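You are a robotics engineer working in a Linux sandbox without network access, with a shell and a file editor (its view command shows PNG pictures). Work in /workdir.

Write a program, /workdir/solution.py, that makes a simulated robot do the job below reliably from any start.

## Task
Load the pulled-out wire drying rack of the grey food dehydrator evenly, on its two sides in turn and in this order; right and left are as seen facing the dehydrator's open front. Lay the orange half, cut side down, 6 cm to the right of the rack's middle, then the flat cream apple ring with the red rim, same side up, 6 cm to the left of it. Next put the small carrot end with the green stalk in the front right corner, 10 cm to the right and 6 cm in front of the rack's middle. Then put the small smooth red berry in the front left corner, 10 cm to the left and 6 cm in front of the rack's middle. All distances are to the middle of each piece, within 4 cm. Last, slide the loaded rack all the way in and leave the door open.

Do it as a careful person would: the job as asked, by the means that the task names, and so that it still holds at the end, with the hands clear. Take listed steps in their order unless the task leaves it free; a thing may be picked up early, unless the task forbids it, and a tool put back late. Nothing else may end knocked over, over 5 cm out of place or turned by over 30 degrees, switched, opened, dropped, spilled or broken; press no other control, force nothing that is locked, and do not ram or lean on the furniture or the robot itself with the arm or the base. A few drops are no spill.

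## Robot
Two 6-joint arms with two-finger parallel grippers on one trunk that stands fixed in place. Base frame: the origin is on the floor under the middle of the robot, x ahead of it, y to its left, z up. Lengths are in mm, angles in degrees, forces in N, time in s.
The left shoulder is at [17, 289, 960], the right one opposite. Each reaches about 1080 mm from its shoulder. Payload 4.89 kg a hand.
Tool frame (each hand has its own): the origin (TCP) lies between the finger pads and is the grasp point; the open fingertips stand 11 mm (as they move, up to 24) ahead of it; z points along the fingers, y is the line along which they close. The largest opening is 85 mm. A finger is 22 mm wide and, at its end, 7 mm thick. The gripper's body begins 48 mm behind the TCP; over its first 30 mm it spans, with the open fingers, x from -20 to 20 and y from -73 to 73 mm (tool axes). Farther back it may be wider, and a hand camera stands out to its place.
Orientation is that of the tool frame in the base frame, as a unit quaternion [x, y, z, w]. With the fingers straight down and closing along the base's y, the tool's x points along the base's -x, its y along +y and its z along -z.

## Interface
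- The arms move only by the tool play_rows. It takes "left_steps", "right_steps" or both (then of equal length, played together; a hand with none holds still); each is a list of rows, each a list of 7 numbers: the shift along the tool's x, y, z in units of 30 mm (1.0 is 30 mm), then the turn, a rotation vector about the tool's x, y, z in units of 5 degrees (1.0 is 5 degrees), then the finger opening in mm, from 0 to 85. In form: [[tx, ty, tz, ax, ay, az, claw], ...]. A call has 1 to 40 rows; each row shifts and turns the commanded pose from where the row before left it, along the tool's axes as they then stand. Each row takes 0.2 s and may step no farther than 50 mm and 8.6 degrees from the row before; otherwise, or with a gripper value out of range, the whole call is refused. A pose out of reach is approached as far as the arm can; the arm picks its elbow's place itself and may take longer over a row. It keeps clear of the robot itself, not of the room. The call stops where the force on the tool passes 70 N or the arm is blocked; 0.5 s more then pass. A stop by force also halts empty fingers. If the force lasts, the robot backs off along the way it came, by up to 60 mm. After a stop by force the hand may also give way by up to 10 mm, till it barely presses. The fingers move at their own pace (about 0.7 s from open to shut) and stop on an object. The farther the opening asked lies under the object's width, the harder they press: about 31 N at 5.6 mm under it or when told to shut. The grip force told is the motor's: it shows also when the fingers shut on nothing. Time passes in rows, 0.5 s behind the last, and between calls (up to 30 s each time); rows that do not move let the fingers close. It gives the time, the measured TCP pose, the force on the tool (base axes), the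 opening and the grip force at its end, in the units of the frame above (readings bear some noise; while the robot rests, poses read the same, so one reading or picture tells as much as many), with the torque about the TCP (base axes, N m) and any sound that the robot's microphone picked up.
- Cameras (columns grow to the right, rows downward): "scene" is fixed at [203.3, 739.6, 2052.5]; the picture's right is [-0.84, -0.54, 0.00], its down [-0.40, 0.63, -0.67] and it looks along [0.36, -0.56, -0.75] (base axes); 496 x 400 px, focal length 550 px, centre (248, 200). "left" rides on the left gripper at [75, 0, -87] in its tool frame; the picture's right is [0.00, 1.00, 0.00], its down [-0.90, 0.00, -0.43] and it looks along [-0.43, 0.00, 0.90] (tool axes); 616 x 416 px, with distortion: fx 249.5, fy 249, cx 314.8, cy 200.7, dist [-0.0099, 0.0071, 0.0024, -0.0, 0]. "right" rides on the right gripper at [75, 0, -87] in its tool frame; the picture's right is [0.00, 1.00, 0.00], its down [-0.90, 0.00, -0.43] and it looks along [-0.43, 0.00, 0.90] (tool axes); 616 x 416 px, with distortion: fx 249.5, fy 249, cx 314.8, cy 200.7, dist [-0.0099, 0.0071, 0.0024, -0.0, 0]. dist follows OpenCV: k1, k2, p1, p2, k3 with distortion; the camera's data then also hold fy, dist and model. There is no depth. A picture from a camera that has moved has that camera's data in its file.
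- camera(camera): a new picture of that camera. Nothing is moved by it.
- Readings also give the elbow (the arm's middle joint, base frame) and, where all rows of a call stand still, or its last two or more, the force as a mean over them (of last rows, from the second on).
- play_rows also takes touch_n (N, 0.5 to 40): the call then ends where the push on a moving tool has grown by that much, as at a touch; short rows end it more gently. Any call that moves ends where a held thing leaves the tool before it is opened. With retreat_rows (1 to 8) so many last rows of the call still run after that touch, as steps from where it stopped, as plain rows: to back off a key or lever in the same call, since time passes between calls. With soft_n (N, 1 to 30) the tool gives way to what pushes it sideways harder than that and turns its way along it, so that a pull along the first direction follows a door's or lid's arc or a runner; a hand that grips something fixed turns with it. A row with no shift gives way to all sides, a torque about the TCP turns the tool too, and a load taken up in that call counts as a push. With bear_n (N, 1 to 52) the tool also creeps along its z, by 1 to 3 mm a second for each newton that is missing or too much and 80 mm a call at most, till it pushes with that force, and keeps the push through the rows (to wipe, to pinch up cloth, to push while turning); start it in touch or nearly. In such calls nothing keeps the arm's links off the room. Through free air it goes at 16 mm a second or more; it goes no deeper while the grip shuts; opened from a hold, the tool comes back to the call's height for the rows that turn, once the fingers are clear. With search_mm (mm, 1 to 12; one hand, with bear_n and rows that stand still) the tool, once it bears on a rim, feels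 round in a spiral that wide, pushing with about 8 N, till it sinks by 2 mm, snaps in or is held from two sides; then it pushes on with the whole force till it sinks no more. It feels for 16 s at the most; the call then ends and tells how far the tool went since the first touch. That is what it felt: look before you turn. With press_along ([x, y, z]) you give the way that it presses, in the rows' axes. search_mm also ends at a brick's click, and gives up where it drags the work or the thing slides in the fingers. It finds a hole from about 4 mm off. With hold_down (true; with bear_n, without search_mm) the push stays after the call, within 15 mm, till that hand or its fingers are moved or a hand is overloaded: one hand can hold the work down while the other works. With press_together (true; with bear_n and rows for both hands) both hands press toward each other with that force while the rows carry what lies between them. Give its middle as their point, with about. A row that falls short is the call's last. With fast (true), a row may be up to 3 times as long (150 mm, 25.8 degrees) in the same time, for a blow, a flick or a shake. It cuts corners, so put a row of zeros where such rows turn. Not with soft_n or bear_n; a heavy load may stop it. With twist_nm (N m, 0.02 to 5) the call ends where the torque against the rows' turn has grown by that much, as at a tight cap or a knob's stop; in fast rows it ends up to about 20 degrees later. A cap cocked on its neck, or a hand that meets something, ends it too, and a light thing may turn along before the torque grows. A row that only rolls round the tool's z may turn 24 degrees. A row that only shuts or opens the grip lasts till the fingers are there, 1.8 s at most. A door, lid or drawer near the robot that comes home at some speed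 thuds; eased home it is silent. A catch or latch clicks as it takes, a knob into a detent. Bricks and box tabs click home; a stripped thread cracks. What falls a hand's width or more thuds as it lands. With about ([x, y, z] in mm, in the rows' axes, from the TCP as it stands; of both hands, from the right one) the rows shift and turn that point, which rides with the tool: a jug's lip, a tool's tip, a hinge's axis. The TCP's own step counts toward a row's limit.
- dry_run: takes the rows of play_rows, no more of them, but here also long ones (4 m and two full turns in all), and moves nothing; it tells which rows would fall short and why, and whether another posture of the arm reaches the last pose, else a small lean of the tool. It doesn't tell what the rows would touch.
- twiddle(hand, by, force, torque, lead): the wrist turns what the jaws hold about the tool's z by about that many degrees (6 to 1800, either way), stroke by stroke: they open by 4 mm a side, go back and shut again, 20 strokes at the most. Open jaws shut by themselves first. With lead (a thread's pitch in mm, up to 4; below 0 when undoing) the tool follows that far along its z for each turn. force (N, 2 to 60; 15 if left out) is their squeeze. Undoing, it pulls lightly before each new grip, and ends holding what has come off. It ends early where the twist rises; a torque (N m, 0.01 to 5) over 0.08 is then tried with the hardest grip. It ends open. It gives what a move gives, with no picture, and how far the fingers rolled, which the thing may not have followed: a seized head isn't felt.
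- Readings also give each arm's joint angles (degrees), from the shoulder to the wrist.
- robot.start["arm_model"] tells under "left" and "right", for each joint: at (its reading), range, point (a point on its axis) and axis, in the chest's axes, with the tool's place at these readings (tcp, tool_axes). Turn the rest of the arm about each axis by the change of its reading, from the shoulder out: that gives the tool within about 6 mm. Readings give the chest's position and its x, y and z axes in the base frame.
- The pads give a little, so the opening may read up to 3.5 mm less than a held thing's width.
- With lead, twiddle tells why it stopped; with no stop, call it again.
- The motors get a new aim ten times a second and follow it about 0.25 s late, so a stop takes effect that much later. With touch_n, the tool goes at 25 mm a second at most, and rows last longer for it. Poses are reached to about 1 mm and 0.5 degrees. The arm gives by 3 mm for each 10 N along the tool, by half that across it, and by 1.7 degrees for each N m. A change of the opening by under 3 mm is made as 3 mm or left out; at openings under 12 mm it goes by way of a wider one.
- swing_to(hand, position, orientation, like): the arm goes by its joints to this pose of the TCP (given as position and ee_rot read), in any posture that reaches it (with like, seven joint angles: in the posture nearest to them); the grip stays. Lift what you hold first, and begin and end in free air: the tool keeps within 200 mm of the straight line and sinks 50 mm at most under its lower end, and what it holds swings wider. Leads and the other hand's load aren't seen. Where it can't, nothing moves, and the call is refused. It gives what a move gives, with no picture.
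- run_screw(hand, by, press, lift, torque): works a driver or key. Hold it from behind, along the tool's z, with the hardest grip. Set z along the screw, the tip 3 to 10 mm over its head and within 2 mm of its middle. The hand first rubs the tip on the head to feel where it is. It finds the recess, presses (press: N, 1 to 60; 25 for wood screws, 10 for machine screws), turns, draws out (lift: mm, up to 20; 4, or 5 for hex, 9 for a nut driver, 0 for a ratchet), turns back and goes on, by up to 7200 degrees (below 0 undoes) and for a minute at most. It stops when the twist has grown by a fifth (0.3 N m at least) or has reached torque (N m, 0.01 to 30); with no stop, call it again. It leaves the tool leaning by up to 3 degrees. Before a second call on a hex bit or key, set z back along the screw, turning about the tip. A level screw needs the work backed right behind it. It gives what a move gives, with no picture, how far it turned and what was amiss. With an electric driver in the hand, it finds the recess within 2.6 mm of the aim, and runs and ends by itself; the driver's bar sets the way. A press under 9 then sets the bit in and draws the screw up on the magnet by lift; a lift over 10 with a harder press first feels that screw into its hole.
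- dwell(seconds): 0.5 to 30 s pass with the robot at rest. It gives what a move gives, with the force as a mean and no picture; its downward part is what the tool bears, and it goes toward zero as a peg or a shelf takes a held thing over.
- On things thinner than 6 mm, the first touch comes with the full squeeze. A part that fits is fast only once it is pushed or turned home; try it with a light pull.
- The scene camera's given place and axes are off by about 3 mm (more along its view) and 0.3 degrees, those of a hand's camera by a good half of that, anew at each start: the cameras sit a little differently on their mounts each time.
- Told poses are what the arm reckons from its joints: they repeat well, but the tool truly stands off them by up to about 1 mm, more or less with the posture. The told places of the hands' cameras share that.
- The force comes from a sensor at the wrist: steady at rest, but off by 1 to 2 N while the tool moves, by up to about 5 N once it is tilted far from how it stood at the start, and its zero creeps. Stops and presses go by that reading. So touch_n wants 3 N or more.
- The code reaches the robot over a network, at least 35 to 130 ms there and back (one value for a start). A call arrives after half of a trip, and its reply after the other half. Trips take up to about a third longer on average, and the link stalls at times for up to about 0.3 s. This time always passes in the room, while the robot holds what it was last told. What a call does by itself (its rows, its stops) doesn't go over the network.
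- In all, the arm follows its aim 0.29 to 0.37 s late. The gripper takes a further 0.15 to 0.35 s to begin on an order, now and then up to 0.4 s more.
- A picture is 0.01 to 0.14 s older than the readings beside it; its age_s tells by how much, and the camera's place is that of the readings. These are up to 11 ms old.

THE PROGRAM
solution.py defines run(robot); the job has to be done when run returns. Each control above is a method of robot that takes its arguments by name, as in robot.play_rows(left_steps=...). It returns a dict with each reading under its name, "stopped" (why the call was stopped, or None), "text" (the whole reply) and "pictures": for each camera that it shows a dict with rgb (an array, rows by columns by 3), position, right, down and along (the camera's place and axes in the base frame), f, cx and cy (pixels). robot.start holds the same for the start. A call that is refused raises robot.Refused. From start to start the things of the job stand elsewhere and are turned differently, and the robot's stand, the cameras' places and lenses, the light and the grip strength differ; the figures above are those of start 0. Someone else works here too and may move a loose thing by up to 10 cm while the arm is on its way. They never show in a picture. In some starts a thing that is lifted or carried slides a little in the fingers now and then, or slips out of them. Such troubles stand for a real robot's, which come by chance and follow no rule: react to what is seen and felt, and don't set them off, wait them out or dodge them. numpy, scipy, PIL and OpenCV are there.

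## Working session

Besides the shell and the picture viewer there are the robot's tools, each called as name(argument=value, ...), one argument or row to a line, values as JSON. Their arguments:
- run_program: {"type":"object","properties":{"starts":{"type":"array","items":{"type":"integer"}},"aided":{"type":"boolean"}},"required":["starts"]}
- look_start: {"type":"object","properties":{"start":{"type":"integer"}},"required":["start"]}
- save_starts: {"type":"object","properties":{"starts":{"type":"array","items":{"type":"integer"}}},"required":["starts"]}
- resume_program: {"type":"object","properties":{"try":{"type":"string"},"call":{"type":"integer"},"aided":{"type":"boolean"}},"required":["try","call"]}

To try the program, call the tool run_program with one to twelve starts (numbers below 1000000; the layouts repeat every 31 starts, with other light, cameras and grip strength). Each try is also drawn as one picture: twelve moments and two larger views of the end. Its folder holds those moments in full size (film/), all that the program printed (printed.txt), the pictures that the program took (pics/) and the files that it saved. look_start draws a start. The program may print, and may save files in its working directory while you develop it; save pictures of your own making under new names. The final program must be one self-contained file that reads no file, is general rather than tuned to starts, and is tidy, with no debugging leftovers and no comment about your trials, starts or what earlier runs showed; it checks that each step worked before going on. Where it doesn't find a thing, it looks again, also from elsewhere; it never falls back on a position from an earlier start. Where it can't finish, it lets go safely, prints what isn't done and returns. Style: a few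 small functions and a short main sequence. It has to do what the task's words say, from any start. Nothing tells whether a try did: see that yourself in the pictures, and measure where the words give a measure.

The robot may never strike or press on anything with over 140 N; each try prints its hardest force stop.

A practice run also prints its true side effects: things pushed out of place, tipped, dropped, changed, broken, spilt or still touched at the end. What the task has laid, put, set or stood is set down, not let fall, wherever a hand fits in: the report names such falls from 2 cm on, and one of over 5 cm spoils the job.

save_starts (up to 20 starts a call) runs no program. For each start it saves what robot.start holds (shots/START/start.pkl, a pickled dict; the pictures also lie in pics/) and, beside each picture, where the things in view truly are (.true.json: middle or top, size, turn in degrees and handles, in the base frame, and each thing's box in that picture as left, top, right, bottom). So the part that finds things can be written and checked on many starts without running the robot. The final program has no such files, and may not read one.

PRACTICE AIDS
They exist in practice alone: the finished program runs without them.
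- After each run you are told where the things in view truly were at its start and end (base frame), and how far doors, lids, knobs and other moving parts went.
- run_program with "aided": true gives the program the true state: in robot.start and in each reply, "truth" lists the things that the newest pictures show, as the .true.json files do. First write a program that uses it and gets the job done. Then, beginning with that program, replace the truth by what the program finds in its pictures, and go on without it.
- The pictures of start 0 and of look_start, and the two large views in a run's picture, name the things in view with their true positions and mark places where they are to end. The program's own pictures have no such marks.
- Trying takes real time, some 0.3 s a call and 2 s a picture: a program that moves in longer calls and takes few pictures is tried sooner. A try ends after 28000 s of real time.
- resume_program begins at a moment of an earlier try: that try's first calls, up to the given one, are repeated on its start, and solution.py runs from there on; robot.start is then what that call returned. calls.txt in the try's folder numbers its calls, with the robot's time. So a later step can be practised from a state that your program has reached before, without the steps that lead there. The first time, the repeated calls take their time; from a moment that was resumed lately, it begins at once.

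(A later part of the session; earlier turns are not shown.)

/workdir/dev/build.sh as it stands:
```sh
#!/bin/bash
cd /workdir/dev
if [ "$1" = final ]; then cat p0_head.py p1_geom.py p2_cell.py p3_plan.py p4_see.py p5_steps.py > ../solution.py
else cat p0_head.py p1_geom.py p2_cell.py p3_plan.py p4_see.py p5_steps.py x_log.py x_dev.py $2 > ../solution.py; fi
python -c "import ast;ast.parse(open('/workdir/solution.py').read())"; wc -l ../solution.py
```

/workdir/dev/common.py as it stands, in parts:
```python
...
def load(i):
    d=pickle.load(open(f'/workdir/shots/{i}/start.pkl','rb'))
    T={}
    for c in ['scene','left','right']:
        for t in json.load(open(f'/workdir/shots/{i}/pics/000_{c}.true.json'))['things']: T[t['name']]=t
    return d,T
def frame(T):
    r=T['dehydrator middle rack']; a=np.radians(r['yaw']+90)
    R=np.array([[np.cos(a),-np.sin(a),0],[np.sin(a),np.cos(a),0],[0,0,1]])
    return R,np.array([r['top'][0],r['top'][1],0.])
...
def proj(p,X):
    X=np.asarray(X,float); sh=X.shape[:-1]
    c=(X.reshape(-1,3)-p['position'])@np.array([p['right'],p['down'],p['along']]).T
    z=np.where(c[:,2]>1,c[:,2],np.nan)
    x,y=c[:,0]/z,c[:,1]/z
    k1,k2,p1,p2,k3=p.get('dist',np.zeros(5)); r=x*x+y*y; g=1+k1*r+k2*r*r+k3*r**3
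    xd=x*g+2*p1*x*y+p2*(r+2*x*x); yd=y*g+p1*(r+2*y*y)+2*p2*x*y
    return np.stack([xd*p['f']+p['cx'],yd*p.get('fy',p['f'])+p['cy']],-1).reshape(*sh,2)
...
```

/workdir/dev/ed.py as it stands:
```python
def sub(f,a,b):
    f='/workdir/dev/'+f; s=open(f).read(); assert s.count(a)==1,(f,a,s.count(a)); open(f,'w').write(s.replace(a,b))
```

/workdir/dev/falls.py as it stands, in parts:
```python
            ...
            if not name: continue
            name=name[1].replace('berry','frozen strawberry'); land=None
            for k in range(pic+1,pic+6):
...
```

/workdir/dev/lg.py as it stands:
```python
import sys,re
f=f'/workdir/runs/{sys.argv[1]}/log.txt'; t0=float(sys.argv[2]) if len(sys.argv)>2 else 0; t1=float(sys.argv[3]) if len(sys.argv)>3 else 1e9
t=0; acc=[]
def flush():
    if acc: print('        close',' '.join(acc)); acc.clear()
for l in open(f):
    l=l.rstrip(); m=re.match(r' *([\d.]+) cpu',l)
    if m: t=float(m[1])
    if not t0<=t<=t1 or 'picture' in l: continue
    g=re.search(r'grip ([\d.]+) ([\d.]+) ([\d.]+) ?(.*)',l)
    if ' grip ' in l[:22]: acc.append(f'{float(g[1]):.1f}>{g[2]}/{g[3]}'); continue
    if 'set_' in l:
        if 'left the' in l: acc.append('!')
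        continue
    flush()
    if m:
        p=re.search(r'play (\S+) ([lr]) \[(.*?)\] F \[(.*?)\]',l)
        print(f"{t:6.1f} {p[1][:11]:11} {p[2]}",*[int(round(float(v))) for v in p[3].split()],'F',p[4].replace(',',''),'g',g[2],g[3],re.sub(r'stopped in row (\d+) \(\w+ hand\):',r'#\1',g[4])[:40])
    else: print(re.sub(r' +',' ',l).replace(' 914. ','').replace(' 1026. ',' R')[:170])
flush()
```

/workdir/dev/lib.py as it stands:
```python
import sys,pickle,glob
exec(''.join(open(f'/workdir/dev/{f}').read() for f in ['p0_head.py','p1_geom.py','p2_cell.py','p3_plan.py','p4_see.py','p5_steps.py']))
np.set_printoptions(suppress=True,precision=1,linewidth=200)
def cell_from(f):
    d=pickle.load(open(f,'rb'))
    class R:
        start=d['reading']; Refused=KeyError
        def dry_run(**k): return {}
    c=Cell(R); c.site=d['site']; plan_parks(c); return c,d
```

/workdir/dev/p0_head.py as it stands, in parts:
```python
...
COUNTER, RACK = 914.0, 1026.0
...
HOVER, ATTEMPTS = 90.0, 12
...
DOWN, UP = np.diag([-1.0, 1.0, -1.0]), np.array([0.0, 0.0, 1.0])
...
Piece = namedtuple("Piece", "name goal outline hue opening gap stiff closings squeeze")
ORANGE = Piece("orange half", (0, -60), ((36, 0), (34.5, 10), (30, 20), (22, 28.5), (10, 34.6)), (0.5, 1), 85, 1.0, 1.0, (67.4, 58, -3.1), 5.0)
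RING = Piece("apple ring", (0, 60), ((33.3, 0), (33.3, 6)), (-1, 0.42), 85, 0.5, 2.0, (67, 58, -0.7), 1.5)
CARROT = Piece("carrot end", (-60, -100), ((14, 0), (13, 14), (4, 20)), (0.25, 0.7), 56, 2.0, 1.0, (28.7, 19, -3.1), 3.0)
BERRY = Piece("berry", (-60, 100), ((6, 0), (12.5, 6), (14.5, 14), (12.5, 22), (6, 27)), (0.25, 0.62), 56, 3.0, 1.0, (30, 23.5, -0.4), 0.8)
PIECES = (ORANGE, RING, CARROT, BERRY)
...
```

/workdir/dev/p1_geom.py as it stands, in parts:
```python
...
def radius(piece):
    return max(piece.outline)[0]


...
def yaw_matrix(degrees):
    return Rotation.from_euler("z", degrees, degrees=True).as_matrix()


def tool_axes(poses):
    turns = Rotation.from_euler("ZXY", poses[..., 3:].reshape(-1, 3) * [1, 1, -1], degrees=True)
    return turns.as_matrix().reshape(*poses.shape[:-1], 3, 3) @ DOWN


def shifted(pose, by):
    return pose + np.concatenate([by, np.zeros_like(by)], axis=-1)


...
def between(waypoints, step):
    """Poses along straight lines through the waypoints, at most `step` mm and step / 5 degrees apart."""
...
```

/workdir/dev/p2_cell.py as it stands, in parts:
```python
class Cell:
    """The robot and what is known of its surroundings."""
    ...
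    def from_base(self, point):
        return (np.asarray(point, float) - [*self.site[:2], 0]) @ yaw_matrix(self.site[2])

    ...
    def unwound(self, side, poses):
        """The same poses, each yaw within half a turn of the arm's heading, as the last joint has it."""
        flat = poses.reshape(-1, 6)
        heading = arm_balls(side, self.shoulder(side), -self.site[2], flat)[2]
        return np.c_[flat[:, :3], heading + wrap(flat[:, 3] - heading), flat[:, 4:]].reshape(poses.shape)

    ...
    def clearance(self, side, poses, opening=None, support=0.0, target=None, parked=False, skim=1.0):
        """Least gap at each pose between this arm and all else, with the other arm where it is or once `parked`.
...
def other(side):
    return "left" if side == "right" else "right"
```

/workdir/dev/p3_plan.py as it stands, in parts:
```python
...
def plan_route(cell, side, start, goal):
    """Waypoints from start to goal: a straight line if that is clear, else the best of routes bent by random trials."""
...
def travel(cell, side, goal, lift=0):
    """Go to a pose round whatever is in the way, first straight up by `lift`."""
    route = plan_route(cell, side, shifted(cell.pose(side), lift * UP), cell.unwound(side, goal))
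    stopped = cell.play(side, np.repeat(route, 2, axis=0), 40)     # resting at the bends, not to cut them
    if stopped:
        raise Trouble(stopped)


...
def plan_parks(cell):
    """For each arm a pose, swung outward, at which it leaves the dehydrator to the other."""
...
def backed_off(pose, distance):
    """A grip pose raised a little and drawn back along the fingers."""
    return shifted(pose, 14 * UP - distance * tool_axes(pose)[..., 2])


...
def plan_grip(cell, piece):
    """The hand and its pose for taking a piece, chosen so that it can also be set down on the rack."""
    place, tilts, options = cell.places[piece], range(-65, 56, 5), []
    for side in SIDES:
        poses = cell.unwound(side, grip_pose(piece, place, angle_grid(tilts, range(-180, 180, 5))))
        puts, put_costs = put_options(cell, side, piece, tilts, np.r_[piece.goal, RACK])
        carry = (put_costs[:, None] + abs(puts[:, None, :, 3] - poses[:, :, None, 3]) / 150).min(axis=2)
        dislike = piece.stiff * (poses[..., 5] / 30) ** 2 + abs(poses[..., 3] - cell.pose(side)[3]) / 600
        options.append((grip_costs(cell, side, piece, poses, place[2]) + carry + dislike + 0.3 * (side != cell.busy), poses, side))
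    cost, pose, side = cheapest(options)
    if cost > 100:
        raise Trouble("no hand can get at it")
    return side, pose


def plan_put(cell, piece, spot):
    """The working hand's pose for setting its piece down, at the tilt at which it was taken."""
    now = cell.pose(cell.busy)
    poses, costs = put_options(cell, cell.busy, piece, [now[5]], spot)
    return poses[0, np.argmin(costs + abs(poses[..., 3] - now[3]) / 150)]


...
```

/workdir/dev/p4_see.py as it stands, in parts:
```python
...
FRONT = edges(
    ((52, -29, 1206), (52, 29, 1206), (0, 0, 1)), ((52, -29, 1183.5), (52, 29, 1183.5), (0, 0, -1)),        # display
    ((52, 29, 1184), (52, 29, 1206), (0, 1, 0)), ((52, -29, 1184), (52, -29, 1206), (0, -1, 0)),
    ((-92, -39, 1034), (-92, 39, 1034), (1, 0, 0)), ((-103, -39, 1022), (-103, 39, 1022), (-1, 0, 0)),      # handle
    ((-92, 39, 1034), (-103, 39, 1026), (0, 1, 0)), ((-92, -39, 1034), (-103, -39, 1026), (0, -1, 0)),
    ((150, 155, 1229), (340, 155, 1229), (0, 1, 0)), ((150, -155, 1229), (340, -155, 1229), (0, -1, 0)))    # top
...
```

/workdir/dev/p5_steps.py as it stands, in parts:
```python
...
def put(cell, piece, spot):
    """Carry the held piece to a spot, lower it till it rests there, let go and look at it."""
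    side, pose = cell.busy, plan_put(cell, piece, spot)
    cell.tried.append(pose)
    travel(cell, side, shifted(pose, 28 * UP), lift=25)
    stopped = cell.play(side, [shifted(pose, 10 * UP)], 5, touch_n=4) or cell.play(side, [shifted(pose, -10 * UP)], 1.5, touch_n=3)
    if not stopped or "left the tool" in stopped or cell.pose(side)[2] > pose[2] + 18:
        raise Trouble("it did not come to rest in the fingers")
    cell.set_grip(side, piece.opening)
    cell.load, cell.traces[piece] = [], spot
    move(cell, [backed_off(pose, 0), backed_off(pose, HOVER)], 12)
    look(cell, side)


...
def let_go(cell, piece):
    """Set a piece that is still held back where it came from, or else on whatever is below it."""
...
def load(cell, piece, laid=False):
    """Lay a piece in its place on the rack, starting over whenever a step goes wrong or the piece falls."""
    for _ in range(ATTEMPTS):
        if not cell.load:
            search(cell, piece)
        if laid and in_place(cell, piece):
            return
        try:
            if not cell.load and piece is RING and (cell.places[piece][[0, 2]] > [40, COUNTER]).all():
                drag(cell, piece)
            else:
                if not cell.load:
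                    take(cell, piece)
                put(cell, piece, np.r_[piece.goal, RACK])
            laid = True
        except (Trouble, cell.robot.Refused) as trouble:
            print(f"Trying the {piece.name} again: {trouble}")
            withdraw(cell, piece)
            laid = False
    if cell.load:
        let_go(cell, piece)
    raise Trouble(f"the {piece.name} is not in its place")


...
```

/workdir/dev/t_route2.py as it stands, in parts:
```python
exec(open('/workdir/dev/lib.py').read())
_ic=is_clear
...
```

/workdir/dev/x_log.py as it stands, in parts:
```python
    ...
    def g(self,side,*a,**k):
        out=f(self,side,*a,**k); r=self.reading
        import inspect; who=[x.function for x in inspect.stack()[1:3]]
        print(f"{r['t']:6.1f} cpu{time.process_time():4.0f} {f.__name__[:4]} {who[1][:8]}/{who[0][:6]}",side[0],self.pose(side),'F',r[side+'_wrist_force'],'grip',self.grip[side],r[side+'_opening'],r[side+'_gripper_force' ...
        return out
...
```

```bash
cd /workdir/dev; python - <<'E'
from ed import sub
sub('p5_steps.py','travel(cell, side, shifted(pose, 28 * UP), lift=25)','travel(cell, side, backed_off(pose, 20), lift=25)')
sub('p3_plan.py','abs(puts[:, None, :, 3] - poses[:, :, None, 3]) / 150).min(axis=2)','((puts[:, None, :, 3] - poses[:, :, None, 3]) / 110) ** 2).min(axis=2)')
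sub('p3_plan.py','abs(poses[..., 3] - now[3]) / 150)]','((poses[..., 3] - now[3]) / 110) ** 2)]')
sub('p5_steps.py','''    for _ in range(ATTEMPTS):
        if not cell.load:
            search''','''    for attempt in range(1, ATTEMPTS + 1):
        if not cell.load:
            search''')
sub('p5_steps.py','''            laid = False
    if cell.load:
        let_go(cell, piece)
''','''            laid = False
        if cell.load and attempt % 3 == 0:          # this grip leads nowhere
            let_go(cell, piece)
''')
E
cat > t_all.py <<'E'
exec(open('/workdir/dev/lib.py').read())
from common import load as ld
import time
N=dict(zip(PIECES,['orange half','apple ring','carrot end','frozen strawberry']))
for i in map(int,sys.argv[1:]):
    T={}
    for j in [i,i+31,*range(100+(i-100)%31,160,31)]:
        try: d,t=ld(j); T={**t,**T}
        except Exception: pass
    d,_=ld(i)
    class R:
        start=d; Refused=KeyError
        def dry_run(**k): return {}
    c=Cell(R); r=T['dehydrator middle rack']; c.site=np.array([*r['top'][:2],r['yaw']+90]); plan_parks(c)
    c.places={p:np.r_[c.from_base(T[n]['centre'] if 'centre' in T[n] else T[n]['middle'])[:2],COUNTER] for p,n in N.items() if n in T}
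    poses=dict(c.parks); c.pose=lambda s:poses[s]; op=[85]; c.opening=lambda s:op[0]; out=[]
    for p in list(c.places):
        try:
            c.load=[]; op[0]=p.opening
            side,pose=plan_grip(c,p); c.busy=side; poses[other(side)]=c.parks[other(side)]
            r0=plan_route(c,side,poses[side],backed_off(pose,HOVER)); g0=c.clearance(side,between(r0,8)).min()
            poses[side]=pose; foot=c.places.pop(p); op[0]=2*radius(p)
            rim = foot + 12 * UP + (radius(p) - 12) * yaw_matrix(range(0, 360, 60))[:, :, 0]
            c.load = [(*m, 12) for m in (rim - pose[:3]) @ tool_axes(pose)]
            put_=plan_put(c,p,np.r_[p.goal,RACK]); goal=backed_off(put_,20)
            r=plan_route(c,side,shifted(pose,25*UP),c.unwound(side,goal)); P=between(r,8); g=c.clearance(side,P)
            out.append(f"{p.name[:2]} {side[0]} y{pose[3]:.0f}>{put_[3]:.0f} t{pose[5]:.0f} g{g0:.0f},{g.min():.0f} n{len(between(np.repeat(r,2,axis=0),40))} z{P[:,2].max():.0f}")
            poses[side]=backed_off(put_,HOVER)
        except Trouble as e: out.append(f'{p.name[:2]} FAIL {e}')
        c.places[p]=np.r_[p.goal,RACK]
    print(i,' | '.join(out),flush=True)
E
(OMP_NUM_THREADS=1 python t_all.py $(seq 0 2 30) > ../tmp/all_a.txt 2>&1 &) ; OMP_NUM_THREADS=1 python t_all.py $(seq 1 2 30) > ../tmp/all_b.txt 2>&1; sleep 25; cat ../tmp/all_a.txt ../tmp/all_b.txt | sort -n
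```

```text
0 or r y20>-10 t25 g45,16 n24 z1086 | ap l y-55>-30 t15 g50,25 n24 z1231 | ca r y45>50 t0 g41,15 n15 z1086 | be l y10>-60 t-15 g31,17 n26 z1259
1 or r y25>-10 t30 g37,20 n22 z1082 | ap l y-60>-30 t15 g45,25 n25 z1252 | ca r y15>40 t5 g46,16 n17 z1086 | be l y5>0 t20 g55,18 n27 z1245
2 or r y25>-10 t25 g39,15 n23 z1078 | ap l y-90>-30 t15 g49,25 n24 z1241 | ca r y-115>-130 t0 g31,12 n15 z1086 | be l y125>120 t5 g55,25 n28 z1259
3 or r y25>-10 t30 g60,20 n17 z1080 | ap l y30>40 t15 g86,25 n26 z1233 | ca r y50>50 t0 g40,15 n15 z1086 | be l y110>120 t5 g83,25 n26 z1248
4 or r y-25>-20 t30 g69,19 n16 z1082 | ap l y25>30 t20 g81,25 n26 z1233 | ca r y30>40 t0 g73,15 n14 z1086 | be l y-40>-50 t-10 g83,25 n28 z1249
5 or r y-160>-140 t-50 g19,11 n21 z1085 | ap l y-15>30 t20 g39,25 n25 z1240 | ca r y30>40 t0 g49,14 n15 z1086 | be l y-40>-50 t-10 g82,25 n25 z1236
6 or r y-55>-20 t30 g41,19 n19 z1077 | ap l y-65>-30 t15 g86,25 n27 z1229 | ca r y30>40 t0 g76,16 n13 z1086 | be l y-80>-10 t15 g65,25 n27 z1248
7 or r y-0>10 t40 g22,18 n22 z1096 | ap l y30>40 t15 g74,25 n27 z1299 | ca r y30>40 t0 g37,14 n15 z1086 | be l y-115>20 t30 g61,13 n32 z1269
8 or r y30>-10 t25 g40,15 n20 z1100 | ap l y-5>40 t15 g78,25 n24 z1226 | ca r y30>40 t0 g64,17 n14 z1086 | be l y110>120 t5 g83,25 n24 z1255
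9 or r y75>20 t35 g49,17 n20 z1081 | ap l y-15>-30 t15 g59,25 n25 z1232 | ca r y20>40 t5 g44,17 n15 z1086 | be l y-105>-10 t15 g53,25 n29 z1235
10 or r y30>-10 t25 g40,20 n19 z1085 | ap l y35>40 t15 g69,25 n25 z1240 | ca r y30>40 t0 g72,15 n15 z1086 | be l y-25>-50 t-5 g59,25 n22 z1254
11 or r y-160>-140 t-50 g19,15 n21 z1072 | ap l y35>40 t15 g65,25 n32 z1298 | ca r y-110>-130 t0 g34,13 n16 z1086 | be l y-105>-20 t20 g59,20 n26 z1244
12 or r y-155>-140 t-50 g16,16 n20 z1080 | ap l y-10>30 t20 g50,25 n26 z1303 | ca r y30>40 t10 g86,16 n15 z1087 | be l y-75>-10 t15 g69,25 n26 z1244
13 or r y20>-10 t30 g43,21 n17 z1077 | ap l y5>40 t15 g59,25 n26 z1232 | ca r y30>40 t0 g63,13 n15 z1086 | be l y-90>-10 t15 g61,25 n26 z1250
14 or r y25>-10 t30 g37,23 n20 z1077 | ap l y20>40 t15 g59,25 n23 z1232 | ca r y30>40 t0 g55,15 n14 z1086 | be l y110>120 t5 g83,20 n23 z1237
15 or r y-45>-20 t30 g60,22 n20 z1077 | ap l y30>40 t15 g55,25 n33 z1303 | ca r y35>40 t0 g40,14 n14 z1086 | be l y-55>-10 t15 g69,25 n22 z1260
16 or r y-30>-20 t30 g40,25 n16 z1081 | ap l y-85>-30 t15 g60,25 n24 z1252 | ca r y30>40 t0 g58,15 n16 z1086 | be l y110>120 t0 g43,25 n24 z1257
17 or r y-160>-140 t-55 g16,12 n22 z1070 | ap l y-20>30 t20 g35,24 n25 z1231 | ca r y-120>-130 t0 g36,14 n16 z1086 | be l y-40>-50 t-10 g82,25 n27 z1274
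18 or r y-160>-140 t-55 g16,12 n26 z1095 | ap l y-20>30 t20 g34,21 n24 z1238 | ca r y30>40 t0 g51,13 n14 z1086 | be l y-10>-50 t-10 g78,25 n23 z1241
19 or r y15>10 t35 g45,19 n22 z1087 | ap l y0>40 t15 g58,25 n23 z1228 | ca r y30>40 t0 g46,16 n14 z1086 | be l y130>120 t0 g55,25 n28 z1253
20 or r y40>-0 t30 g60,23 n18 z1077 | ap l y-80>-30 t15 g56,25 n25 z1225 | ca r y10>40 t0 g40,17 n15 z1086 | be l y15>-10 t15 g55,24 n27 z1245
21 or r y30>-10 t30 g69,21 n19 z1078 | ap l y-20>-0 t55 g24,14 n25 z1256 | ca r y30>40 t0 g53,15 n14 z1086 | be l y15>10 t35 g58,21 n25 z1274
22 or r y20>-10 t30 g43,18 n22 z1077 | ap l y30>40 t15 g75,25 n24 z1241 | ca r y30>40 t0 g75,13 n16 z1086 | be l y-25>-50 t-5 g61,24 n24 z1263
23 or r y25>-10 t30 g37,21 n19 z1077 | ap l y-10>40 t15 g46,25 n24 z1258 | ca r y20>40 t0 g40,17 n16 z1086 | be l y110>120 t5 g83,25 n26 z1238
24 or r y-5>-20 t30 g48,22 n18 z1089 | ap l y30>40 t15 g86,25 n29 z1314 | ca r y30>40 t0 g55,13 n15 z1086 | be l y5>-50 t-15 g33,22 n23 z1248
25 or r y-10>-20 t30 g66,22 n17 z1104 | ap l y-30>-10 t15 g86,25 n23 z1238 | ca r y20>40 t0 g41,13 n15 z1086 | be l y-40>-50 t-10 g79,25 n24 z1249
26 or r y0>10 t40 g22,16 n20 z1101 | ap l y-30>-30 t15 g71,25 n24 z1229 | ca r y30>40 t0 g64,13 n15 z1086 | be l y-30>-50 t-10 g82,25 n24 z1256
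27 or r y15>-10 t30 g32,21 n19 z1083 | ap l y-90>-30 t15 g59,25 n25 z1231 | ca r y30>40 t0 g45,16 n15 z1086 | be l y110>120 t0 g52,25 n26 z1244
28 or r y15>10 t35 g45,21 n19 z1077 | ap l y0>40 t15 g61,25 n25 z1227 | ca r y30>40 t0 g40,12 n14 z1086 | be l y-40>-50 t-10 g82,25 n29 z1266
29 or r y175>190 t-55 g13,13 n23 z1100 | ap l y-20>-20 t15 g69,25 n24 z1253 | ca l y-10>20 t20 g42,18 n16 z1087 | be l y-40>-50 t-10 g61,25 n27 z1241
30 or r y45>0 t30 g60,22 n20 z1077 | ap l y-30>-40 t15 g62,25 n26 z1275 | ca r y0>40 t0 g42,13 n18 z1086 | be l y-90>-10 t15 g53,25 n25 z1253
```

```bash
cd /workdir/dev; ./build.sh dev
```

```text
878 ../solution.py
```

run_program(
  starts=[14,15,16,19,20,22,23,25],
  aided=true,
)

```text
start 14: the program ran to its end; ended at 350 s after 183 calls; force stops 0; side effects: none; picture: runs/050_start14/film.png
truly, at the start (base frame, mm): orange half middle [901.0, -350.0, 932.0], turned -90.0 degrees; dehydrator middle rack top [750.0, -90.0, 1026.0], turned -90.0 degrees; apple ring middle [776.0, 286.0, 917.0], turned -94.0 degrees; carrot end middle [712.0, -413.0, 924.0], turned 96.0 degrees; frozen strawberry middle [691.0, 390.0, 927.0], turned -148.0 degrees; dehydrator middle tray middle [768.0, -90.0, 1024.0], slid to 170.0 (shut 0.0, open 170.0); dehydrator door middle [652.0, 133.0, 1041.0], turned to 115.0 degrees (shut 0.0, open 115.0); dehydrator dial middle [792.0, -200.0, 1196.0], turned to 0.0 degrees (shut 0.0, open 180.0)
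truly, at the end (base frame, mm): orange half middle [920.0, -154.0, 1044.0], turned -74.0 degrees; dehydrator middle rack top [920.0, -90.0, 1026.0], turned -90.0 degrees; apple ring middle [907.0, -34.0, 1029.0], turned -79.0 degrees; carrot end middle [859.0, -194.0, 1036.0], turned 106.0 degrees; frozen strawberry middle [870.0, 7.0, 1038.0], turned -155.0 degrees; dehydrator middle tray middle [938.0, -90.0, 1024.0], slid to 0.0 (shut 0.0, open 170.0); dehydrator door middle [652.0, 133.0, 1041.0], turned to 115.0 degrees (shut 0.0, open 115.0); dehydrator dial middle [792.0, -200.0, 1196.0], turned to 0.0 degrees (shut 0.0, open 180.0); dehydrator top tray middle [938.0, -90.0, 1094.0], slid to 0.0 (shut 0.0, open 170.0); dehydrator bottom tray middle [938.0, -90.0, 954.0], slid to 0.0 (shut 0.0, open 170.0); pot cabinet drawer middle [814.0, -170.0, 785.0], slid to 0.0 (shut 0.0, open 384.0); food dehydrator middle [956.0, -90.0, 1071.0], turned -90.0 degrees
truly, parts that move: dehydrator middle tray slides from 0 (shut) to 170 (open) mm: 170 at the start, -0 to 170 on the way, 0 at the end; dehydrator door turns from 0 (shut) to 115 (open) degrees: 115 at the start, 115 to 115 on the way, 115 at the end; dehydrator dial turns from 0 (shut) to 180 (open) degrees: 0 at the start, 0 to 0 on the way, 0 at the end; dehydrator top tray slides from 0 (shut) to 170 (open) mm: 0 at the start, 0 to 0 on the way, 0 at the end; dehydrator bottom tray slides from 0 (shut) to 170 (open) mm: 0 at the start, 0 to 0 on the way, 0 at the end; pot cabinet drawer slides from 0 (shut) to 384 (open) mm: 0 at the start, 0 to 0 on the way, 0 at the end; dehydrator fan turns from 0 (shut) to 360 (open) degrees: -0 at the start, -0 to -0 on the way, 0 at the end; egg cooker button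 slides from 0 (shut) to 3 (open) mm: -0 at the start, -0 to -0 on the way, -0 at the end
Site 0.51 [746.1 -95.4   0.5]
Site 0.66 [749.9 -93.5  -0.1]
Trying the orange half again: it is not where it was

start 15: the program ran to its end; ended at 292 s after 157 calls; force stops 0; side effects: none; picture: runs/050_start15/film.png
truly, at the start (base frame, mm): orange half middle [819.0, -369.0, 932.0], turned -175.0 degrees; dehydrator middle rack top [800.0, -40.0, 1026.0], turned -90.0 degrees; apple ring middle [695.0, 410.0, 917.0], turned 91.0 degrees; carrot end middle [795.0, -282.0, 924.0], turned 169.0 degrees; frozen strawberry middle [776.0, 282.0, 927.0], turned 91.0 degrees; dehydrator middle tray middle [818.0, -40.0, 1024.0], slid to 170.0 (shut 0.0, open 170.0); dehydrator door middle [702.0, 183.0, 1041.0], turned to 115.0 degrees (shut 0.0, open 115.0)
truly, at the end (base frame, mm): orange half middle [972.0, -104.0, 1044.0], turned -150.0 degrees; apple ring middle [971.0, 16.0, 1029.0], turned 92.0 degrees; carrot end middle [911.0, -144.0, 1036.0], turned 178.0 degrees; frozen strawberry middle [910.0, 57.0, 1039.0], turned 105.0 degrees; dehydrator middle tray middle [988.0, -40.0, 1024.0], slid to 0.0 (shut 0.0, open 170.0); dehydrator door middle [702.0, 183.0, 1041.0], turned to 115.0 degrees (shut 0.0, open 115.0); dehydrator dial middle [842.0, -150.0, 1196.0], turned to 0.0 degrees (shut 0.0, open 180.0); dehydrator top tray middle [988.0, -40.0, 1094.0], slid to 0.0 (shut 0.0, open 170.0); dehydrator bottom tray middle [988.0, -40.0, 954.0], slid to 0.0 (shut 0.0, open 170.0); food dehydrator middle [1006.0, -40.0, 1071.0], turned -90.0 degrees
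truly, parts that move: dehydrator middle tray slides from 0 (shut) to 170 (open) mm: 170 at the start, -0 to 170 on the way, 0 at the end; dehydrator door turns from 0 (shut) to 115 (open) degrees: 115 at the start, 115 to 115 on the way, 115 at the end; dehydrator dial turns from 0 (shut) to 180 (open) degrees: 0 at the start, 0 to 0 on the way, 0 at the end; egg cooker lid turns from 0 (shut) to 100 (open) degrees: -0 at the start, -0 to -0 on the way, -0 at the end; egg cooker button slides from 0 (shut) to 3 (open) mm: -0 at the start, -0 to -0 on the way, -0 at the end; dehydrator top tray slides from 0 (shut) to 170 (open) mm: 0 at the start, 0 to 0 on the way, 0 at the end; pot cabinet drawer slides from 0 (shut) to 384 (open) mm: 0 at the start, 0 to 0 on the way, 0 at the end; dehydrator bottom tray slides from 0 (shut) to 170 (open) mm: 0 at the start, 0 to 0 on the way, 0 at the end
Site 0.47 [800.1 -45.2   0.2]
Site 0.59 [801.1 -44.2  -0. ]

start 16: the program ran to its end; ended at 320 s after 182 calls; force stops 0; side effects: none; picture: runs/050_start16/film.png
truly, at the start (base frame, mm): orange half middle [800.0, -435.0, 932.0], turned -90.0 degrees; dehydrator middle rack top [750.0, -140.0, 1026.0], turned -90.0 degrees; apple ring middle [775.0, 127.0, 917.0], turned -177.0 degrees; carrot end middle [700.0, -497.0, 924.0], turned 24.0 degrees; frozen strawberry middle [626.0, 246.0, 927.0], turned -102.0 degrees; dehydrator middle tray middle [768.0, -140.0, 1024.0], slid to 170.0 (shut 0.0, open 170.0); dehydrator door middle [652.0, 83.0, 1041.0], turned to 115.0 degrees (shut 0.0, open 115.0); dehydrator dial middle [792.0, -250.0, 1196.0], turned to 0.0 degrees (shut 0.0, open 180.0)
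truly, at the end (base frame, mm): orange half middle [921.0, -199.0, 1044.0], turned -100.0 degrees; apple ring middle [906.0, -77.0, 1029.0], turned -118.0 degrees; carrot end middle [861.0, -240.0, 1036.0], turned 33.0 degrees; frozen strawberry middle [861.0, -39.0, 1039.0], turned -108.0 degrees; dehydrator middle tray middle [938.0, -140.0, 1024.0], slid to 0.0 (shut 0.0, open 170.0); dehydrator door middle [652.0, 83.0, 1041.0], turned to 115.0 degrees (shut 0.0, open 115.0); dehydrator dial middle [792.0, -250.0, 1196.0], turned to 0.0 degrees (shut 0.0, open 180.0); dehydrator top tray middle [938.0, -140.0, 1094.0], slid to 0.0 (shut 0.0, open 170.0); dehydrator bottom tray middle [938.0, -140.0, 954.0], slid to 0.0 (shut 0.0, open 170.0); pot cabinet drawer middle [814.0, -220.0, 785.0], slid to 0.0 (shut 0.0, open 384.0); food dehydrator middle [956.0, -140.0, 1071.0], turned -90.0 degrees
truly, parts that move: dehydrator middle tray slides from 0 (shut) to 170 (open) mm: 170 at the start, -0 to 170 on the way, 0 at the end; dehydrator door turns from 0 (shut) to 115 (open) degrees: 115 at the start, 115 to 115 on the way, 115 at the end; dehydrator dial turns from 0 (shut) to 180 (open) degrees: 0 at the start, 0 to 0 on the way, 0 at the end; dehydrator top tray slides from 0 (shut) to 170 (open) mm: 0 at the start, 0 to 0 on the way, 0 at the end; egg cooker lid turns from 0 (shut) to 100 (open) degrees: -0 at the start, -0 to -0 on the way, -0 at the end; egg cooker button slides from 0 (shut) to 3 (open) mm: -0 at the start, -0 to -0 on the way, -0 at the end; pot cabinet drawer slides from 0 (shut) to 384 (open) mm: 0 at the start, 0 to 0 on the way, 0 at the end; dehydrator bottom tray slides from 0 (shut) to 170 (open) mm: 0 at the start, 0 to 0 on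 the way, 0 at the end
Site 0.54 [ 749.  -141.9    0.3]
Site 0.62 [ 750.9 -138.6   -0. ]

start 19: the program ran to its end; ended at 337 s after 166 calls; force stops 0; side effects: none; picture: runs/050_start19/film.png
truly, at the start (base frame, mm): orange half middle [984.0, -300.0, 932.0], turned -90.0 degrees; dehydrator middle rack top [800.0, -40.0, 1026.0], turned -90.0 degrees; apple ring middle [833.0, 316.0, 917.0], turned 10.0 degrees; carrot end middle [817.0, -290.0, 924.0], turned -138.0 degrees; frozen strawberry middle [786.0, 523.0, 927.0], turned -60.0 degrees; dehydrator middle tray middle [818.0, -40.0, 1024.0], slid to 170.0 (shut 0.0, open 170.0); dehydrator dial middle [842.0, -150.0, 1196.0], turned to 0.0 degrees (shut 0.0, open 180.0); dehydrator door middle [702.0, 183.0, 1041.0], turned to 115.0 degrees (shut 0.0, open 115.0)
truly, at the end (base frame, mm): orange half middle [973.0, -101.0, 1044.0], turned -95.0 degrees; apple ring middle [977.0, 19.0, 1029.0], turned 56.0 degrees; carrot end middle [911.0, -143.0, 1036.0], turned -138.0 degrees; frozen strawberry middle [921.0, 49.0, 1038.0], turned -56.0 degrees; dehydrator middle tray middle [988.0, -40.0, 1024.0], slid to 0.0 (shut 0.0, open 170.0); dehydrator door middle [702.0, 183.0, 1041.0], turned to 115.0 degrees (shut 0.0, open 115.0); dehydrator dial middle [842.0, -150.0, 1196.0], turned to 0.0 degrees (shut 0.0, open 180.0); dehydrator top tray middle [988.0, -40.0, 1094.0], slid to 0.0 (shut 0.0, open 170.0); dehydrator bottom tray middle [988.0, -40.0, 954.0], slid to 0.0 (shut 0.0, open 170.0); pot cabinet drawer middle [864.0, -120.0, 785.0], slid to 0.0 (shut 0.0, open 384.0); food dehydrator middle [1006.0, -40.0, 1071.0], turned -90.0 degrees
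truly, parts that move: dehydrator middle tray slides from 0 (shut) to 170 (open) mm: 170 at the start, -0 to 170 on the way, 0 at the end; dehydrator dial turns from 0 (shut) to 180 (open) degrees: 0 at the start, 0 to 0 on the way, 0 at the end; dehydrator door turns from 0 (shut) to 115 (open) degrees: 115 at the start, 115 to 115 on the way, 115 at the end; dehydrator top tray slides from 0 (shut) to 170 (open) mm: 0 at the start, 0 to 0 on the way, 0 at the end; egg cooker lid turns from 0 (shut) to 100 (open) degrees: -0 at the start, -0 to -0 on the way, -0 at the end; egg cooker button slides from 0 (shut) to 3 (open) mm: -0 at the start, -0 to -0 on the way, -0 at the end; dehydrator bottom tray slides from 0 (shut) to 170 (open) mm: 0 at the start, 0 to 0 on the way, 0 at the end; pot cabinet drawer slides from 0 (shut) to 384 (open) mm: 0 at the start, 0 to 0 on the way, 0 at the end
Site 0.63 [804.7 -43.    0.9]
Site 0.63 [803.6 -41.1  -0. ]

start 20: the program ran to its end; ended at 336 s after 163 calls; force stops 0; side effects: none; picture: runs/050_start20/film.png
truly, at the start (base frame, mm): orange half middle [831.0, -309.0, 932.0], turned -87.0 degrees; dehydrator middle rack top [800.0, -90.0, 1026.0], turned -90.0 degrees; apple ring middle [680.0, 279.0, 917.0], turned -176.0 degrees; carrot end middle [790.0, -419.0, 924.0], turned 34.0 degrees; frozen strawberry middle [832.0, 528.0, 927.0], turned 28.0 degrees; dehydrator middle tray middle [818.0, -90.0, 1024.0], slid to 170.0 (shut 0.0, open 170.0); dehydrator door middle [702.0, 133.0, 1041.0], turned to 115.0 degrees (shut 0.0, open 115.0)
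truly, at the end (base frame, mm): orange half middle [973.0, -149.0, 1044.0], turned -132.0 degrees; dehydrator middle rack top [970.0, -90.0, 1026.0], turned -90.0 degrees; apple ring middle [979.0, -32.0, 1029.0], turned -121.0 degrees; carrot end middle [914.0, -191.0, 1036.0], turned 44.0 degrees; frozen strawberry middle [911.0, 9.0, 1038.0], turned 21.0 degrees; dehydrator middle tray middle [988.0, -90.0, 1024.0], slid to 0.0 (shut 0.0, open 170.0); dehydrator door middle [702.0, 133.0, 1041.0], turned to 115.0 degrees (shut 0.0, open 115.0); dehydrator dial middle [842.0, -200.0, 1196.0], turned to 0.0 degrees (shut 0.0, open 180.0); dehydrator top tray middle [988.0, -90.0, 1094.0], slid to 0.0 (shut 0.0, open 170.0); dehydrator bottom tray middle [988.0, -90.0, 954.0], slid to 0.0 (shut 0.0, open 170.0); food dehydrator middle [1006.0, -90.0, 1071.0], turned -90.0 degrees; pot cabinet drawer middle [864.0, -170.0, 785.0], slid to 0.0 (shut 0.0, open 384.0)
truly, parts that move: dehydrator middle tray slides from 0 (shut) to 170 (open) mm: 170 at the start, -0 to 170 on the way, 0 at the end; dehydrator door turns from 0 (shut) to 115 (open) degrees: 115 at the start, 115 to 115 on the way, 115 at the end; dehydrator dial turns from 0 (shut) to 180 (open) degrees: 0 at the start, 0 to 0 on the way, 0 at the end; dehydrator top tray slides from 0 (shut) to 170 (open) mm: 0 at the start, 0 to 0 on the way, 0 at the end; egg cooker lid turns from 0 (shut) to 100 (open) degrees: -0 at the start, -0 to -0 on the way, -0 at the end; egg cooker button slides from 0 (shut) to 3 (open) mm: -0 at the start, -0 to -0 on the way, -0 at the end; pot cabinet drawer slides from 0 (shut) to 384 (open) mm: 0 at the start, 0 to 0 on the way, 0 at the end; dehydrator bottom tray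 slides from 0 (shut) to 170 (open) mm: 0 at the start, 0 to 0 on the way, 0 at the end
Site 0.48 [806.8 -93.1   1. ]
Site 0.58 [808.4 -91.1  -0.5]
Stopped: the rack is not all the way in. Not done: slide the rack in.

start 22: the program ran to its end; ended at 433 s after 252 calls; force stops 0; side effects: none; picture: runs/050_start22/film.png
truly, at the start (base frame, mm): orange half middle [922.0, -350.0, 932.0], turned -90.0 degrees; dehydrator middle rack top [750.0, -90.0, 1026.0], turned -90.0 degrees; apple ring middle [786.0, 315.0, 917.0], turned -82.0 degrees; carrot end middle [720.0, -374.0, 924.0], turned 159.0 degrees; frozen strawberry middle [682.0, 275.0, 927.0], turned -159.0 degrees; dehydrator middle tray middle [768.0, -90.0, 1024.0], slid to 170.0 (shut 0.0, open 170.0); dehydrator door middle [652.0, 133.0, 1041.0], turned to 115.0 degrees (shut 0.0, open 115.0)
truly, at the end (base frame, mm): orange half middle [921.0, -148.0, 1044.0], turned -116.0 degrees; apple ring middle [907.0, -27.0, 1029.0], turned -110.0 degrees; carrot end middle [861.0, -189.0, 1036.0], turned 170.0 degrees; frozen strawberry middle [860.0, 10.0, 1039.0], turned -172.0 degrees; dehydrator middle tray middle [938.0, -90.0, 1024.0], slid to 0.0 (shut 0.0, open 170.0); dehydrator door middle [652.0, 133.0, 1041.0], turned to 115.0 degrees (shut 0.0, open 115.0); dehydrator dial middle [792.0, -200.0, 1196.0], turned to 0.0 degrees (shut 0.0, open 180.0); dehydrator top tray middle [938.0, -90.0, 1094.0], slid to 0.0 (shut 0.0, open 170.0); dehydrator bottom tray middle [938.0, -90.0, 954.0], slid to 0.0 (shut 0.0, open 170.0); food dehydrator middle [956.0, -90.0, 1071.0], turned -90.0 degrees
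truly, parts that move: dehydrator middle tray slides from 0 (shut) to 170 (open) mm: 170 at the start, -0 to 170 on the way, 0 at the end; dehydrator door turns from 0 (shut) to 115 (open) degrees: 115 at the start, 115 to 115 on the way, 115 at the end; dehydrator dial turns from 0 (shut) to 180 (open) degrees: 0 at the start, 0 to 0 on the way, 0 at the end; dehydrator top tray slides from 0 (shut) to 170 (open) mm: 0 at the start, 0 to 0 on the way, 0 at the end; dehydrator bottom tray slides from 0 (shut) to 170 (open) mm: 0 at the start, 0 to 0 on the way, 0 at the end; pot cabinet drawer slides from 0 (shut) to 384 (open) mm: 0 at the start, 0 to 0 on the way, 0 at the end; dehydrator fan turns from 0 (shut) to 360 (open) degrees: -0 at the start, -0 to -0 on the way, -0 at the end; egg cooker button slides from 0 (shut) to 3 (open) mm: -0 at the start, -0 to -0 on the way, -0 at the end
Site 0.52 [751.  -91.2   0.6]
Site 0.66 [750.5 -87.1   0.2]
Trying the orange half again: stopped in row 5 (right hand): the held thing left the tool; the commanded pose is now the measured one
Trying the orange half again: it is not where it was
Trying the berry again: it is not where it was

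start 23: the program ran to its end; ended at 318 s after 182 calls; force stops 0; side effects: none; picture: runs/050_start23/film.png
truly, at the start (base frame, mm): orange half middle [875.0, -350.0, 932.0], turned -90.0 degrees; dehydrator middle rack top [750.0, -90.0, 1026.0], turned -90.0 degrees; apple ring middle [654.0, 286.0, 917.0], turned -97.0 degrees; carrot end middle [726.0, -443.0, 924.0], turned 95.0 degrees; frozen strawberry middle [643.0, 463.0, 927.0], turned -82.0 degrees; dehydrator middle tray middle [768.0, -90.0, 1024.0], slid to 170.0 (shut 0.0, open 170.0); dehydrator door middle [652.0, 133.0, 1041.0], turned to 115.0 degrees (shut 0.0, open 115.0); dehydrator dial middle [792.0, -200.0, 1196.0], turned to 0.0 degrees (shut 0.0, open 180.0)
truly, at the end (base frame, mm): orange half middle [919.0, -151.0, 1044.0], turned -125.0 degrees; dehydrator middle rack top [920.0, -90.0, 1026.0], turned -90.0 degrees; apple ring middle [905.0, -31.0, 1029.0], turned -46.0 degrees; carrot end middle [859.0, -188.0, 1036.0], turned 121.0 degrees; frozen strawberry middle [856.0, 14.0, 1038.0], turned -98.0 degrees; dehydrator middle tray middle [938.0, -90.0, 1024.0], slid to 0.0 (shut 0.0, open 170.0); dehydrator door middle [652.0, 133.0, 1041.0], turned to 115.0 degrees (shut 0.0, open 115.0); dehydrator dial middle [792.0, -200.0, 1196.0], turned to 0.0 degrees (shut 0.0, open 180.0); dehydrator top tray middle [938.0, -90.0, 1094.0], slid to 0.0 (shut 0.0, open 170.0); dehydrator bottom tray middle [938.0, -90.0, 954.0], slid to 0.0 (shut 0.0, open 170.0); pot cabinet drawer middle [814.0, -170.0, 785.0], slid to 0.0 (shut 0.0, open 384.0); food dehydrator middle [956.0, -90.0, 1071.0], turned -90.0 degrees
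truly, parts that move: dehydrator middle tray slides from 0 (shut) to 170 (open) mm: 170 at the start, -0 to 170 on the way, 0 at the end; dehydrator door turns from 0 (shut) to 115 (open) degrees: 115 at the start, 115 to 115 on the way, 115 at the end; dehydrator dial turns from 0 (shut) to 180 (open) degrees: 0 at the start, 0 to 0 on the way, 0 at the end; egg cooker lid turns from 0 (shut) to 100 (open) degrees: -0 at the start, -0 to -0 on the way, -0 at the end; egg cooker button slides from 0 (shut) to 3 (open) mm: -0 at the start, -0 to -0 on the way, -0 at the end; dehydrator top tray slides from 0 (shut) to 170 (open) mm: 0 at the start, 0 to 0 on the way, 0 at the end; dehydrator bottom tray slides from 0 (shut) to 170 (open) mm: 0 at the start, 0 to 0 on the way, 0 at the end; pot cabinet drawer slides from 0 (shut) to 384 (open) mm: 0 at the start, 0 to 0 on the way, 0 at the end
Site 0.64 [749.3 -94.6   0.4]
Site 0.65 [748.  -90.1  -0.2]

start 25: the program ran to its end; ended at 310 s after 167 calls; force stops 0; side effects: none; picture: runs/050_start25/film.png
truly, at the start (base frame, mm): orange half middle [750.0, -349.0, 932.0], turned -90.0 degrees; dehydrator middle rack top [700.0, -40.0, 1026.0], turned -90.0 degrees; apple ring middle [727.0, 321.0, 917.0], turned 103.0 degrees; carrot end middle [678.0, -378.0, 924.0], turned -17.0 degrees; frozen strawberry middle [696.0, 413.0, 927.0], turned 0.0 degrees; dehydrator middle tray middle [718.0, -40.0, 1024.0], slid to 170.0 (shut 0.0, open 170.0); dehydrator dial middle [742.0, -150.0, 1196.0], turned to 0.0 degrees (shut 0.0, open 180.0); dehydrator door middle [602.0, 183.0, 1041.0], turned to 115.0 degrees (shut 0.0, open 115.0)
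truly, at the end (base frame, mm): orange half middle [871.0, -103.0, 1044.0], turned -106.0 degrees; apple ring middle [856.0, 19.0, 1029.0], turned 104.0 degrees; carrot end middle [811.0, -142.0, 1036.0], turned 13.0 degrees; frozen strawberry middle [811.0, 60.0, 1039.0], turned -9.0 degrees; dehydrator middle tray middle [888.0, -40.0, 1024.0], slid to 0.0 (shut 0.0, open 170.0); dehydrator door middle [602.0, 183.0, 1041.0], turned to 115.0 degrees (shut 0.0, open 115.0); dehydrator dial middle [742.0, -150.0, 1196.0], turned to 0.0 degrees (shut 0.0, open 180.0); dehydrator top tray middle [888.0, -40.0, 1094.0], slid to 0.0 (shut 0.0, open 170.0); dehydrator bottom tray middle [888.0, -40.0, 954.0], slid to 0.0 (shut 0.0, open 170.0); pot cabinet drawer middle [764.0, -120.0, 785.0], slid to 0.0 (shut 0.0, open 384.0); food dehydrator middle [906.0, -40.0, 1071.0], turned -90.0 degrees
truly, parts that move: dehydrator middle tray slides from 0 (shut) to 170 (open) mm: 170 at the start, -0 to 170 on the way, 0 at the end; dehydrator dial turns from 0 (shut) to 180 (open) degrees: 0 at the start, 0 to 0 on the way, 0 at the end; dehydrator door turns from 0 (shut) to 115 (open) degrees: 115 at the start, 115 to 115 on the way, 115 at the end; dehydrator top tray slides from 0 (shut) to 170 (open) mm: 0 at the start, 0 to 0 on the way, 0 at the end; egg cooker lid turns from 0 (shut) to 100 (open) degrees: -0 at the start, -0 to -0 on the way, -0 at the end; egg cooker button slides from 0 (shut) to 3 (open) mm: -0 at the start, -0 to -0 on the way, -0 at the end; pot cabinet drawer slides from 0 (shut) to 384 (open) mm: 0 at the start, 0 to 0 on the way, 0 at the end; dehydrator bottom tray slides from 0 (shut) to 170 (open) mm: 0 at the start, 0 to 0 on the way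, 0 at the end
Site 0.47 [706.2 -45.6   0.1]
Site 0.61 [700.5 -42.4  -0.2]
```

```bash
cd /workdir/dev; for s in 20 19 23; do python lg.py 050_start$s 0 999 | tail -7 | cut -c1-110; done; cat > v_fit.py <<'E'
exec(open('/workdir/dev/lib.py').read())
from common import proj
ims=[]
for run,true in (('050_start20',(800,-90,0)),):
    d=pickle.load(open(f'/workdir/runs/{run}/p004.pkl','rb')); p=d['pic']
    fit=np.array([float(v) for v in re.findall(r'Site .*?\[(.*?)\]',open(f'/workdir/runs/{run}/log.txt').read())[1].split()]) if (re:=__import__('re')) else 0
    im=cv2.resize(p['rgb'][...,::-1],None,fx=4,fy=4,interpolation=cv2.INTER_CUBIC)
    for site,col in ((np.array(true,float),(0,255,0)),(fit,(0,0,255))):
        P=FRONT[0]@yaw_matrix(site[2]).T+site*[1,1,0]
        for u,v in proj(p,P):
            if np.isfinite(u): cv2.circle(im,(int(u*4+1.5),int(v*4+1.5)),2,col,-1)
    uv=proj(p,FRONT[0][:64]@yaw_matrix(fit[2]).T+fit*[1,1,0]); u0,v0=(np.nanmin(uv,0)*4).astype(int); u1,v1=(np.nanmax(uv,0)*4).astype(int)
    ims.append(im[max(0,v0-60):v1+200,max(0,u0-400):u1+400])
cv2.imwrite('/workdir/tmp/fit.png',ims[0]); print(ims[0].shape)
E
python v_fit.py
```

```text
 seen orange half[ -0.7 -56.2 R] berry[ -55.6 101.8 R] apple ring[ 7.7 62.3 R]
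 314.4 slide_in/tr r -175 0 1039 0 0 55 F 0.1 0.0 0.5 g 0.0 34.0 
 316.4 slide_in/mo r -145 0 1038 0 0 55 F -0.9 0.2 0.1 g 0.0 33.4 
 329.0 run/slide_  r 20 1 1036 0 0 55 F -4.2 0.7 0.5 g 0.0 32.1 
 332.8 run/slide_  r 30 1 1036 0 0 55 F -3.2 0.2 1.0 g 0.0 31.8 #16 TOUCH
 336.0 slide_in/mo r -175 -1 1088 0 0 55 F 0.6 0.6 -0.3 g 0.0 34.3 
Stopped: the rack is not all the way in. Not done: slide the rack in.
 302.2 drag/move   r -84 61 1138 0 0 40 F -0.8 1.0 0.2 g 0.0 32.1 
 seen orange half[ 3.1 -61.1 R] apple ring[ 9.2 59.8 R] carrot end[ -59.8 -105.1 R] berry[ -51.9 90. R]
 313.5 slide_in/tr r -175 -1 1038 0 0 55 F -0.9 1.8 0.4 g 0.0 29.6 
 315.5 slide_in/mo r -146 1 1038 0 0 55 F -1.2 1.4 0.2 g 0.0 29.7 
 328.3 run/slide_  r 19 1 1038 0 0 55 F -4.0 2.7 -0.2 g 0.0 29.3 
 333.5 run/slide_  r 35 1 1038 0 0 55 F -1.6 1.8 0.6 g 0.0 29.7 #22 TOUCH
 336.7 slide_in/mo r -176 -1 1088 0 0 55 F -0.6 1.2 0.4 g 0.0 30.6 
 289.1 aim_came/tr r -106 0 1239 0 0 10 F -0.8 0.4 0.8 g 55.9 0.1 
 seen carrot end[ -60.3 -98. R] berry[ -65.8 102.7 R] orange half[ -2.2 -60.3 R] apple ring[ -15.3 58.7 R]
 294.2 slide_in/tr r -174 -1 1038 0 0 55 F -1.5 1.4 1.4 g 0.0 30.4 
 296.3 slide_in/mo r -145 1 1037 0 0 55 F -1.7 1.6 1.4 g 0.0 30.5 
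 308.8 run/slide_  r 18 0 1038 0 0 55 F -7.1 2.3 1.4 g 0.0 27.4 
 315.0 run/slide_  r 41 0 1038 0 0 55 F -2.7 1.9 1.8 g 0.0 27.4 #28 TOUCH
 318.2 slide_in/mo r -175 -1 1088 0 0 55 F -1.2 1.9 1.5 g 0.0 30.4 
(862, 992, 3)
```

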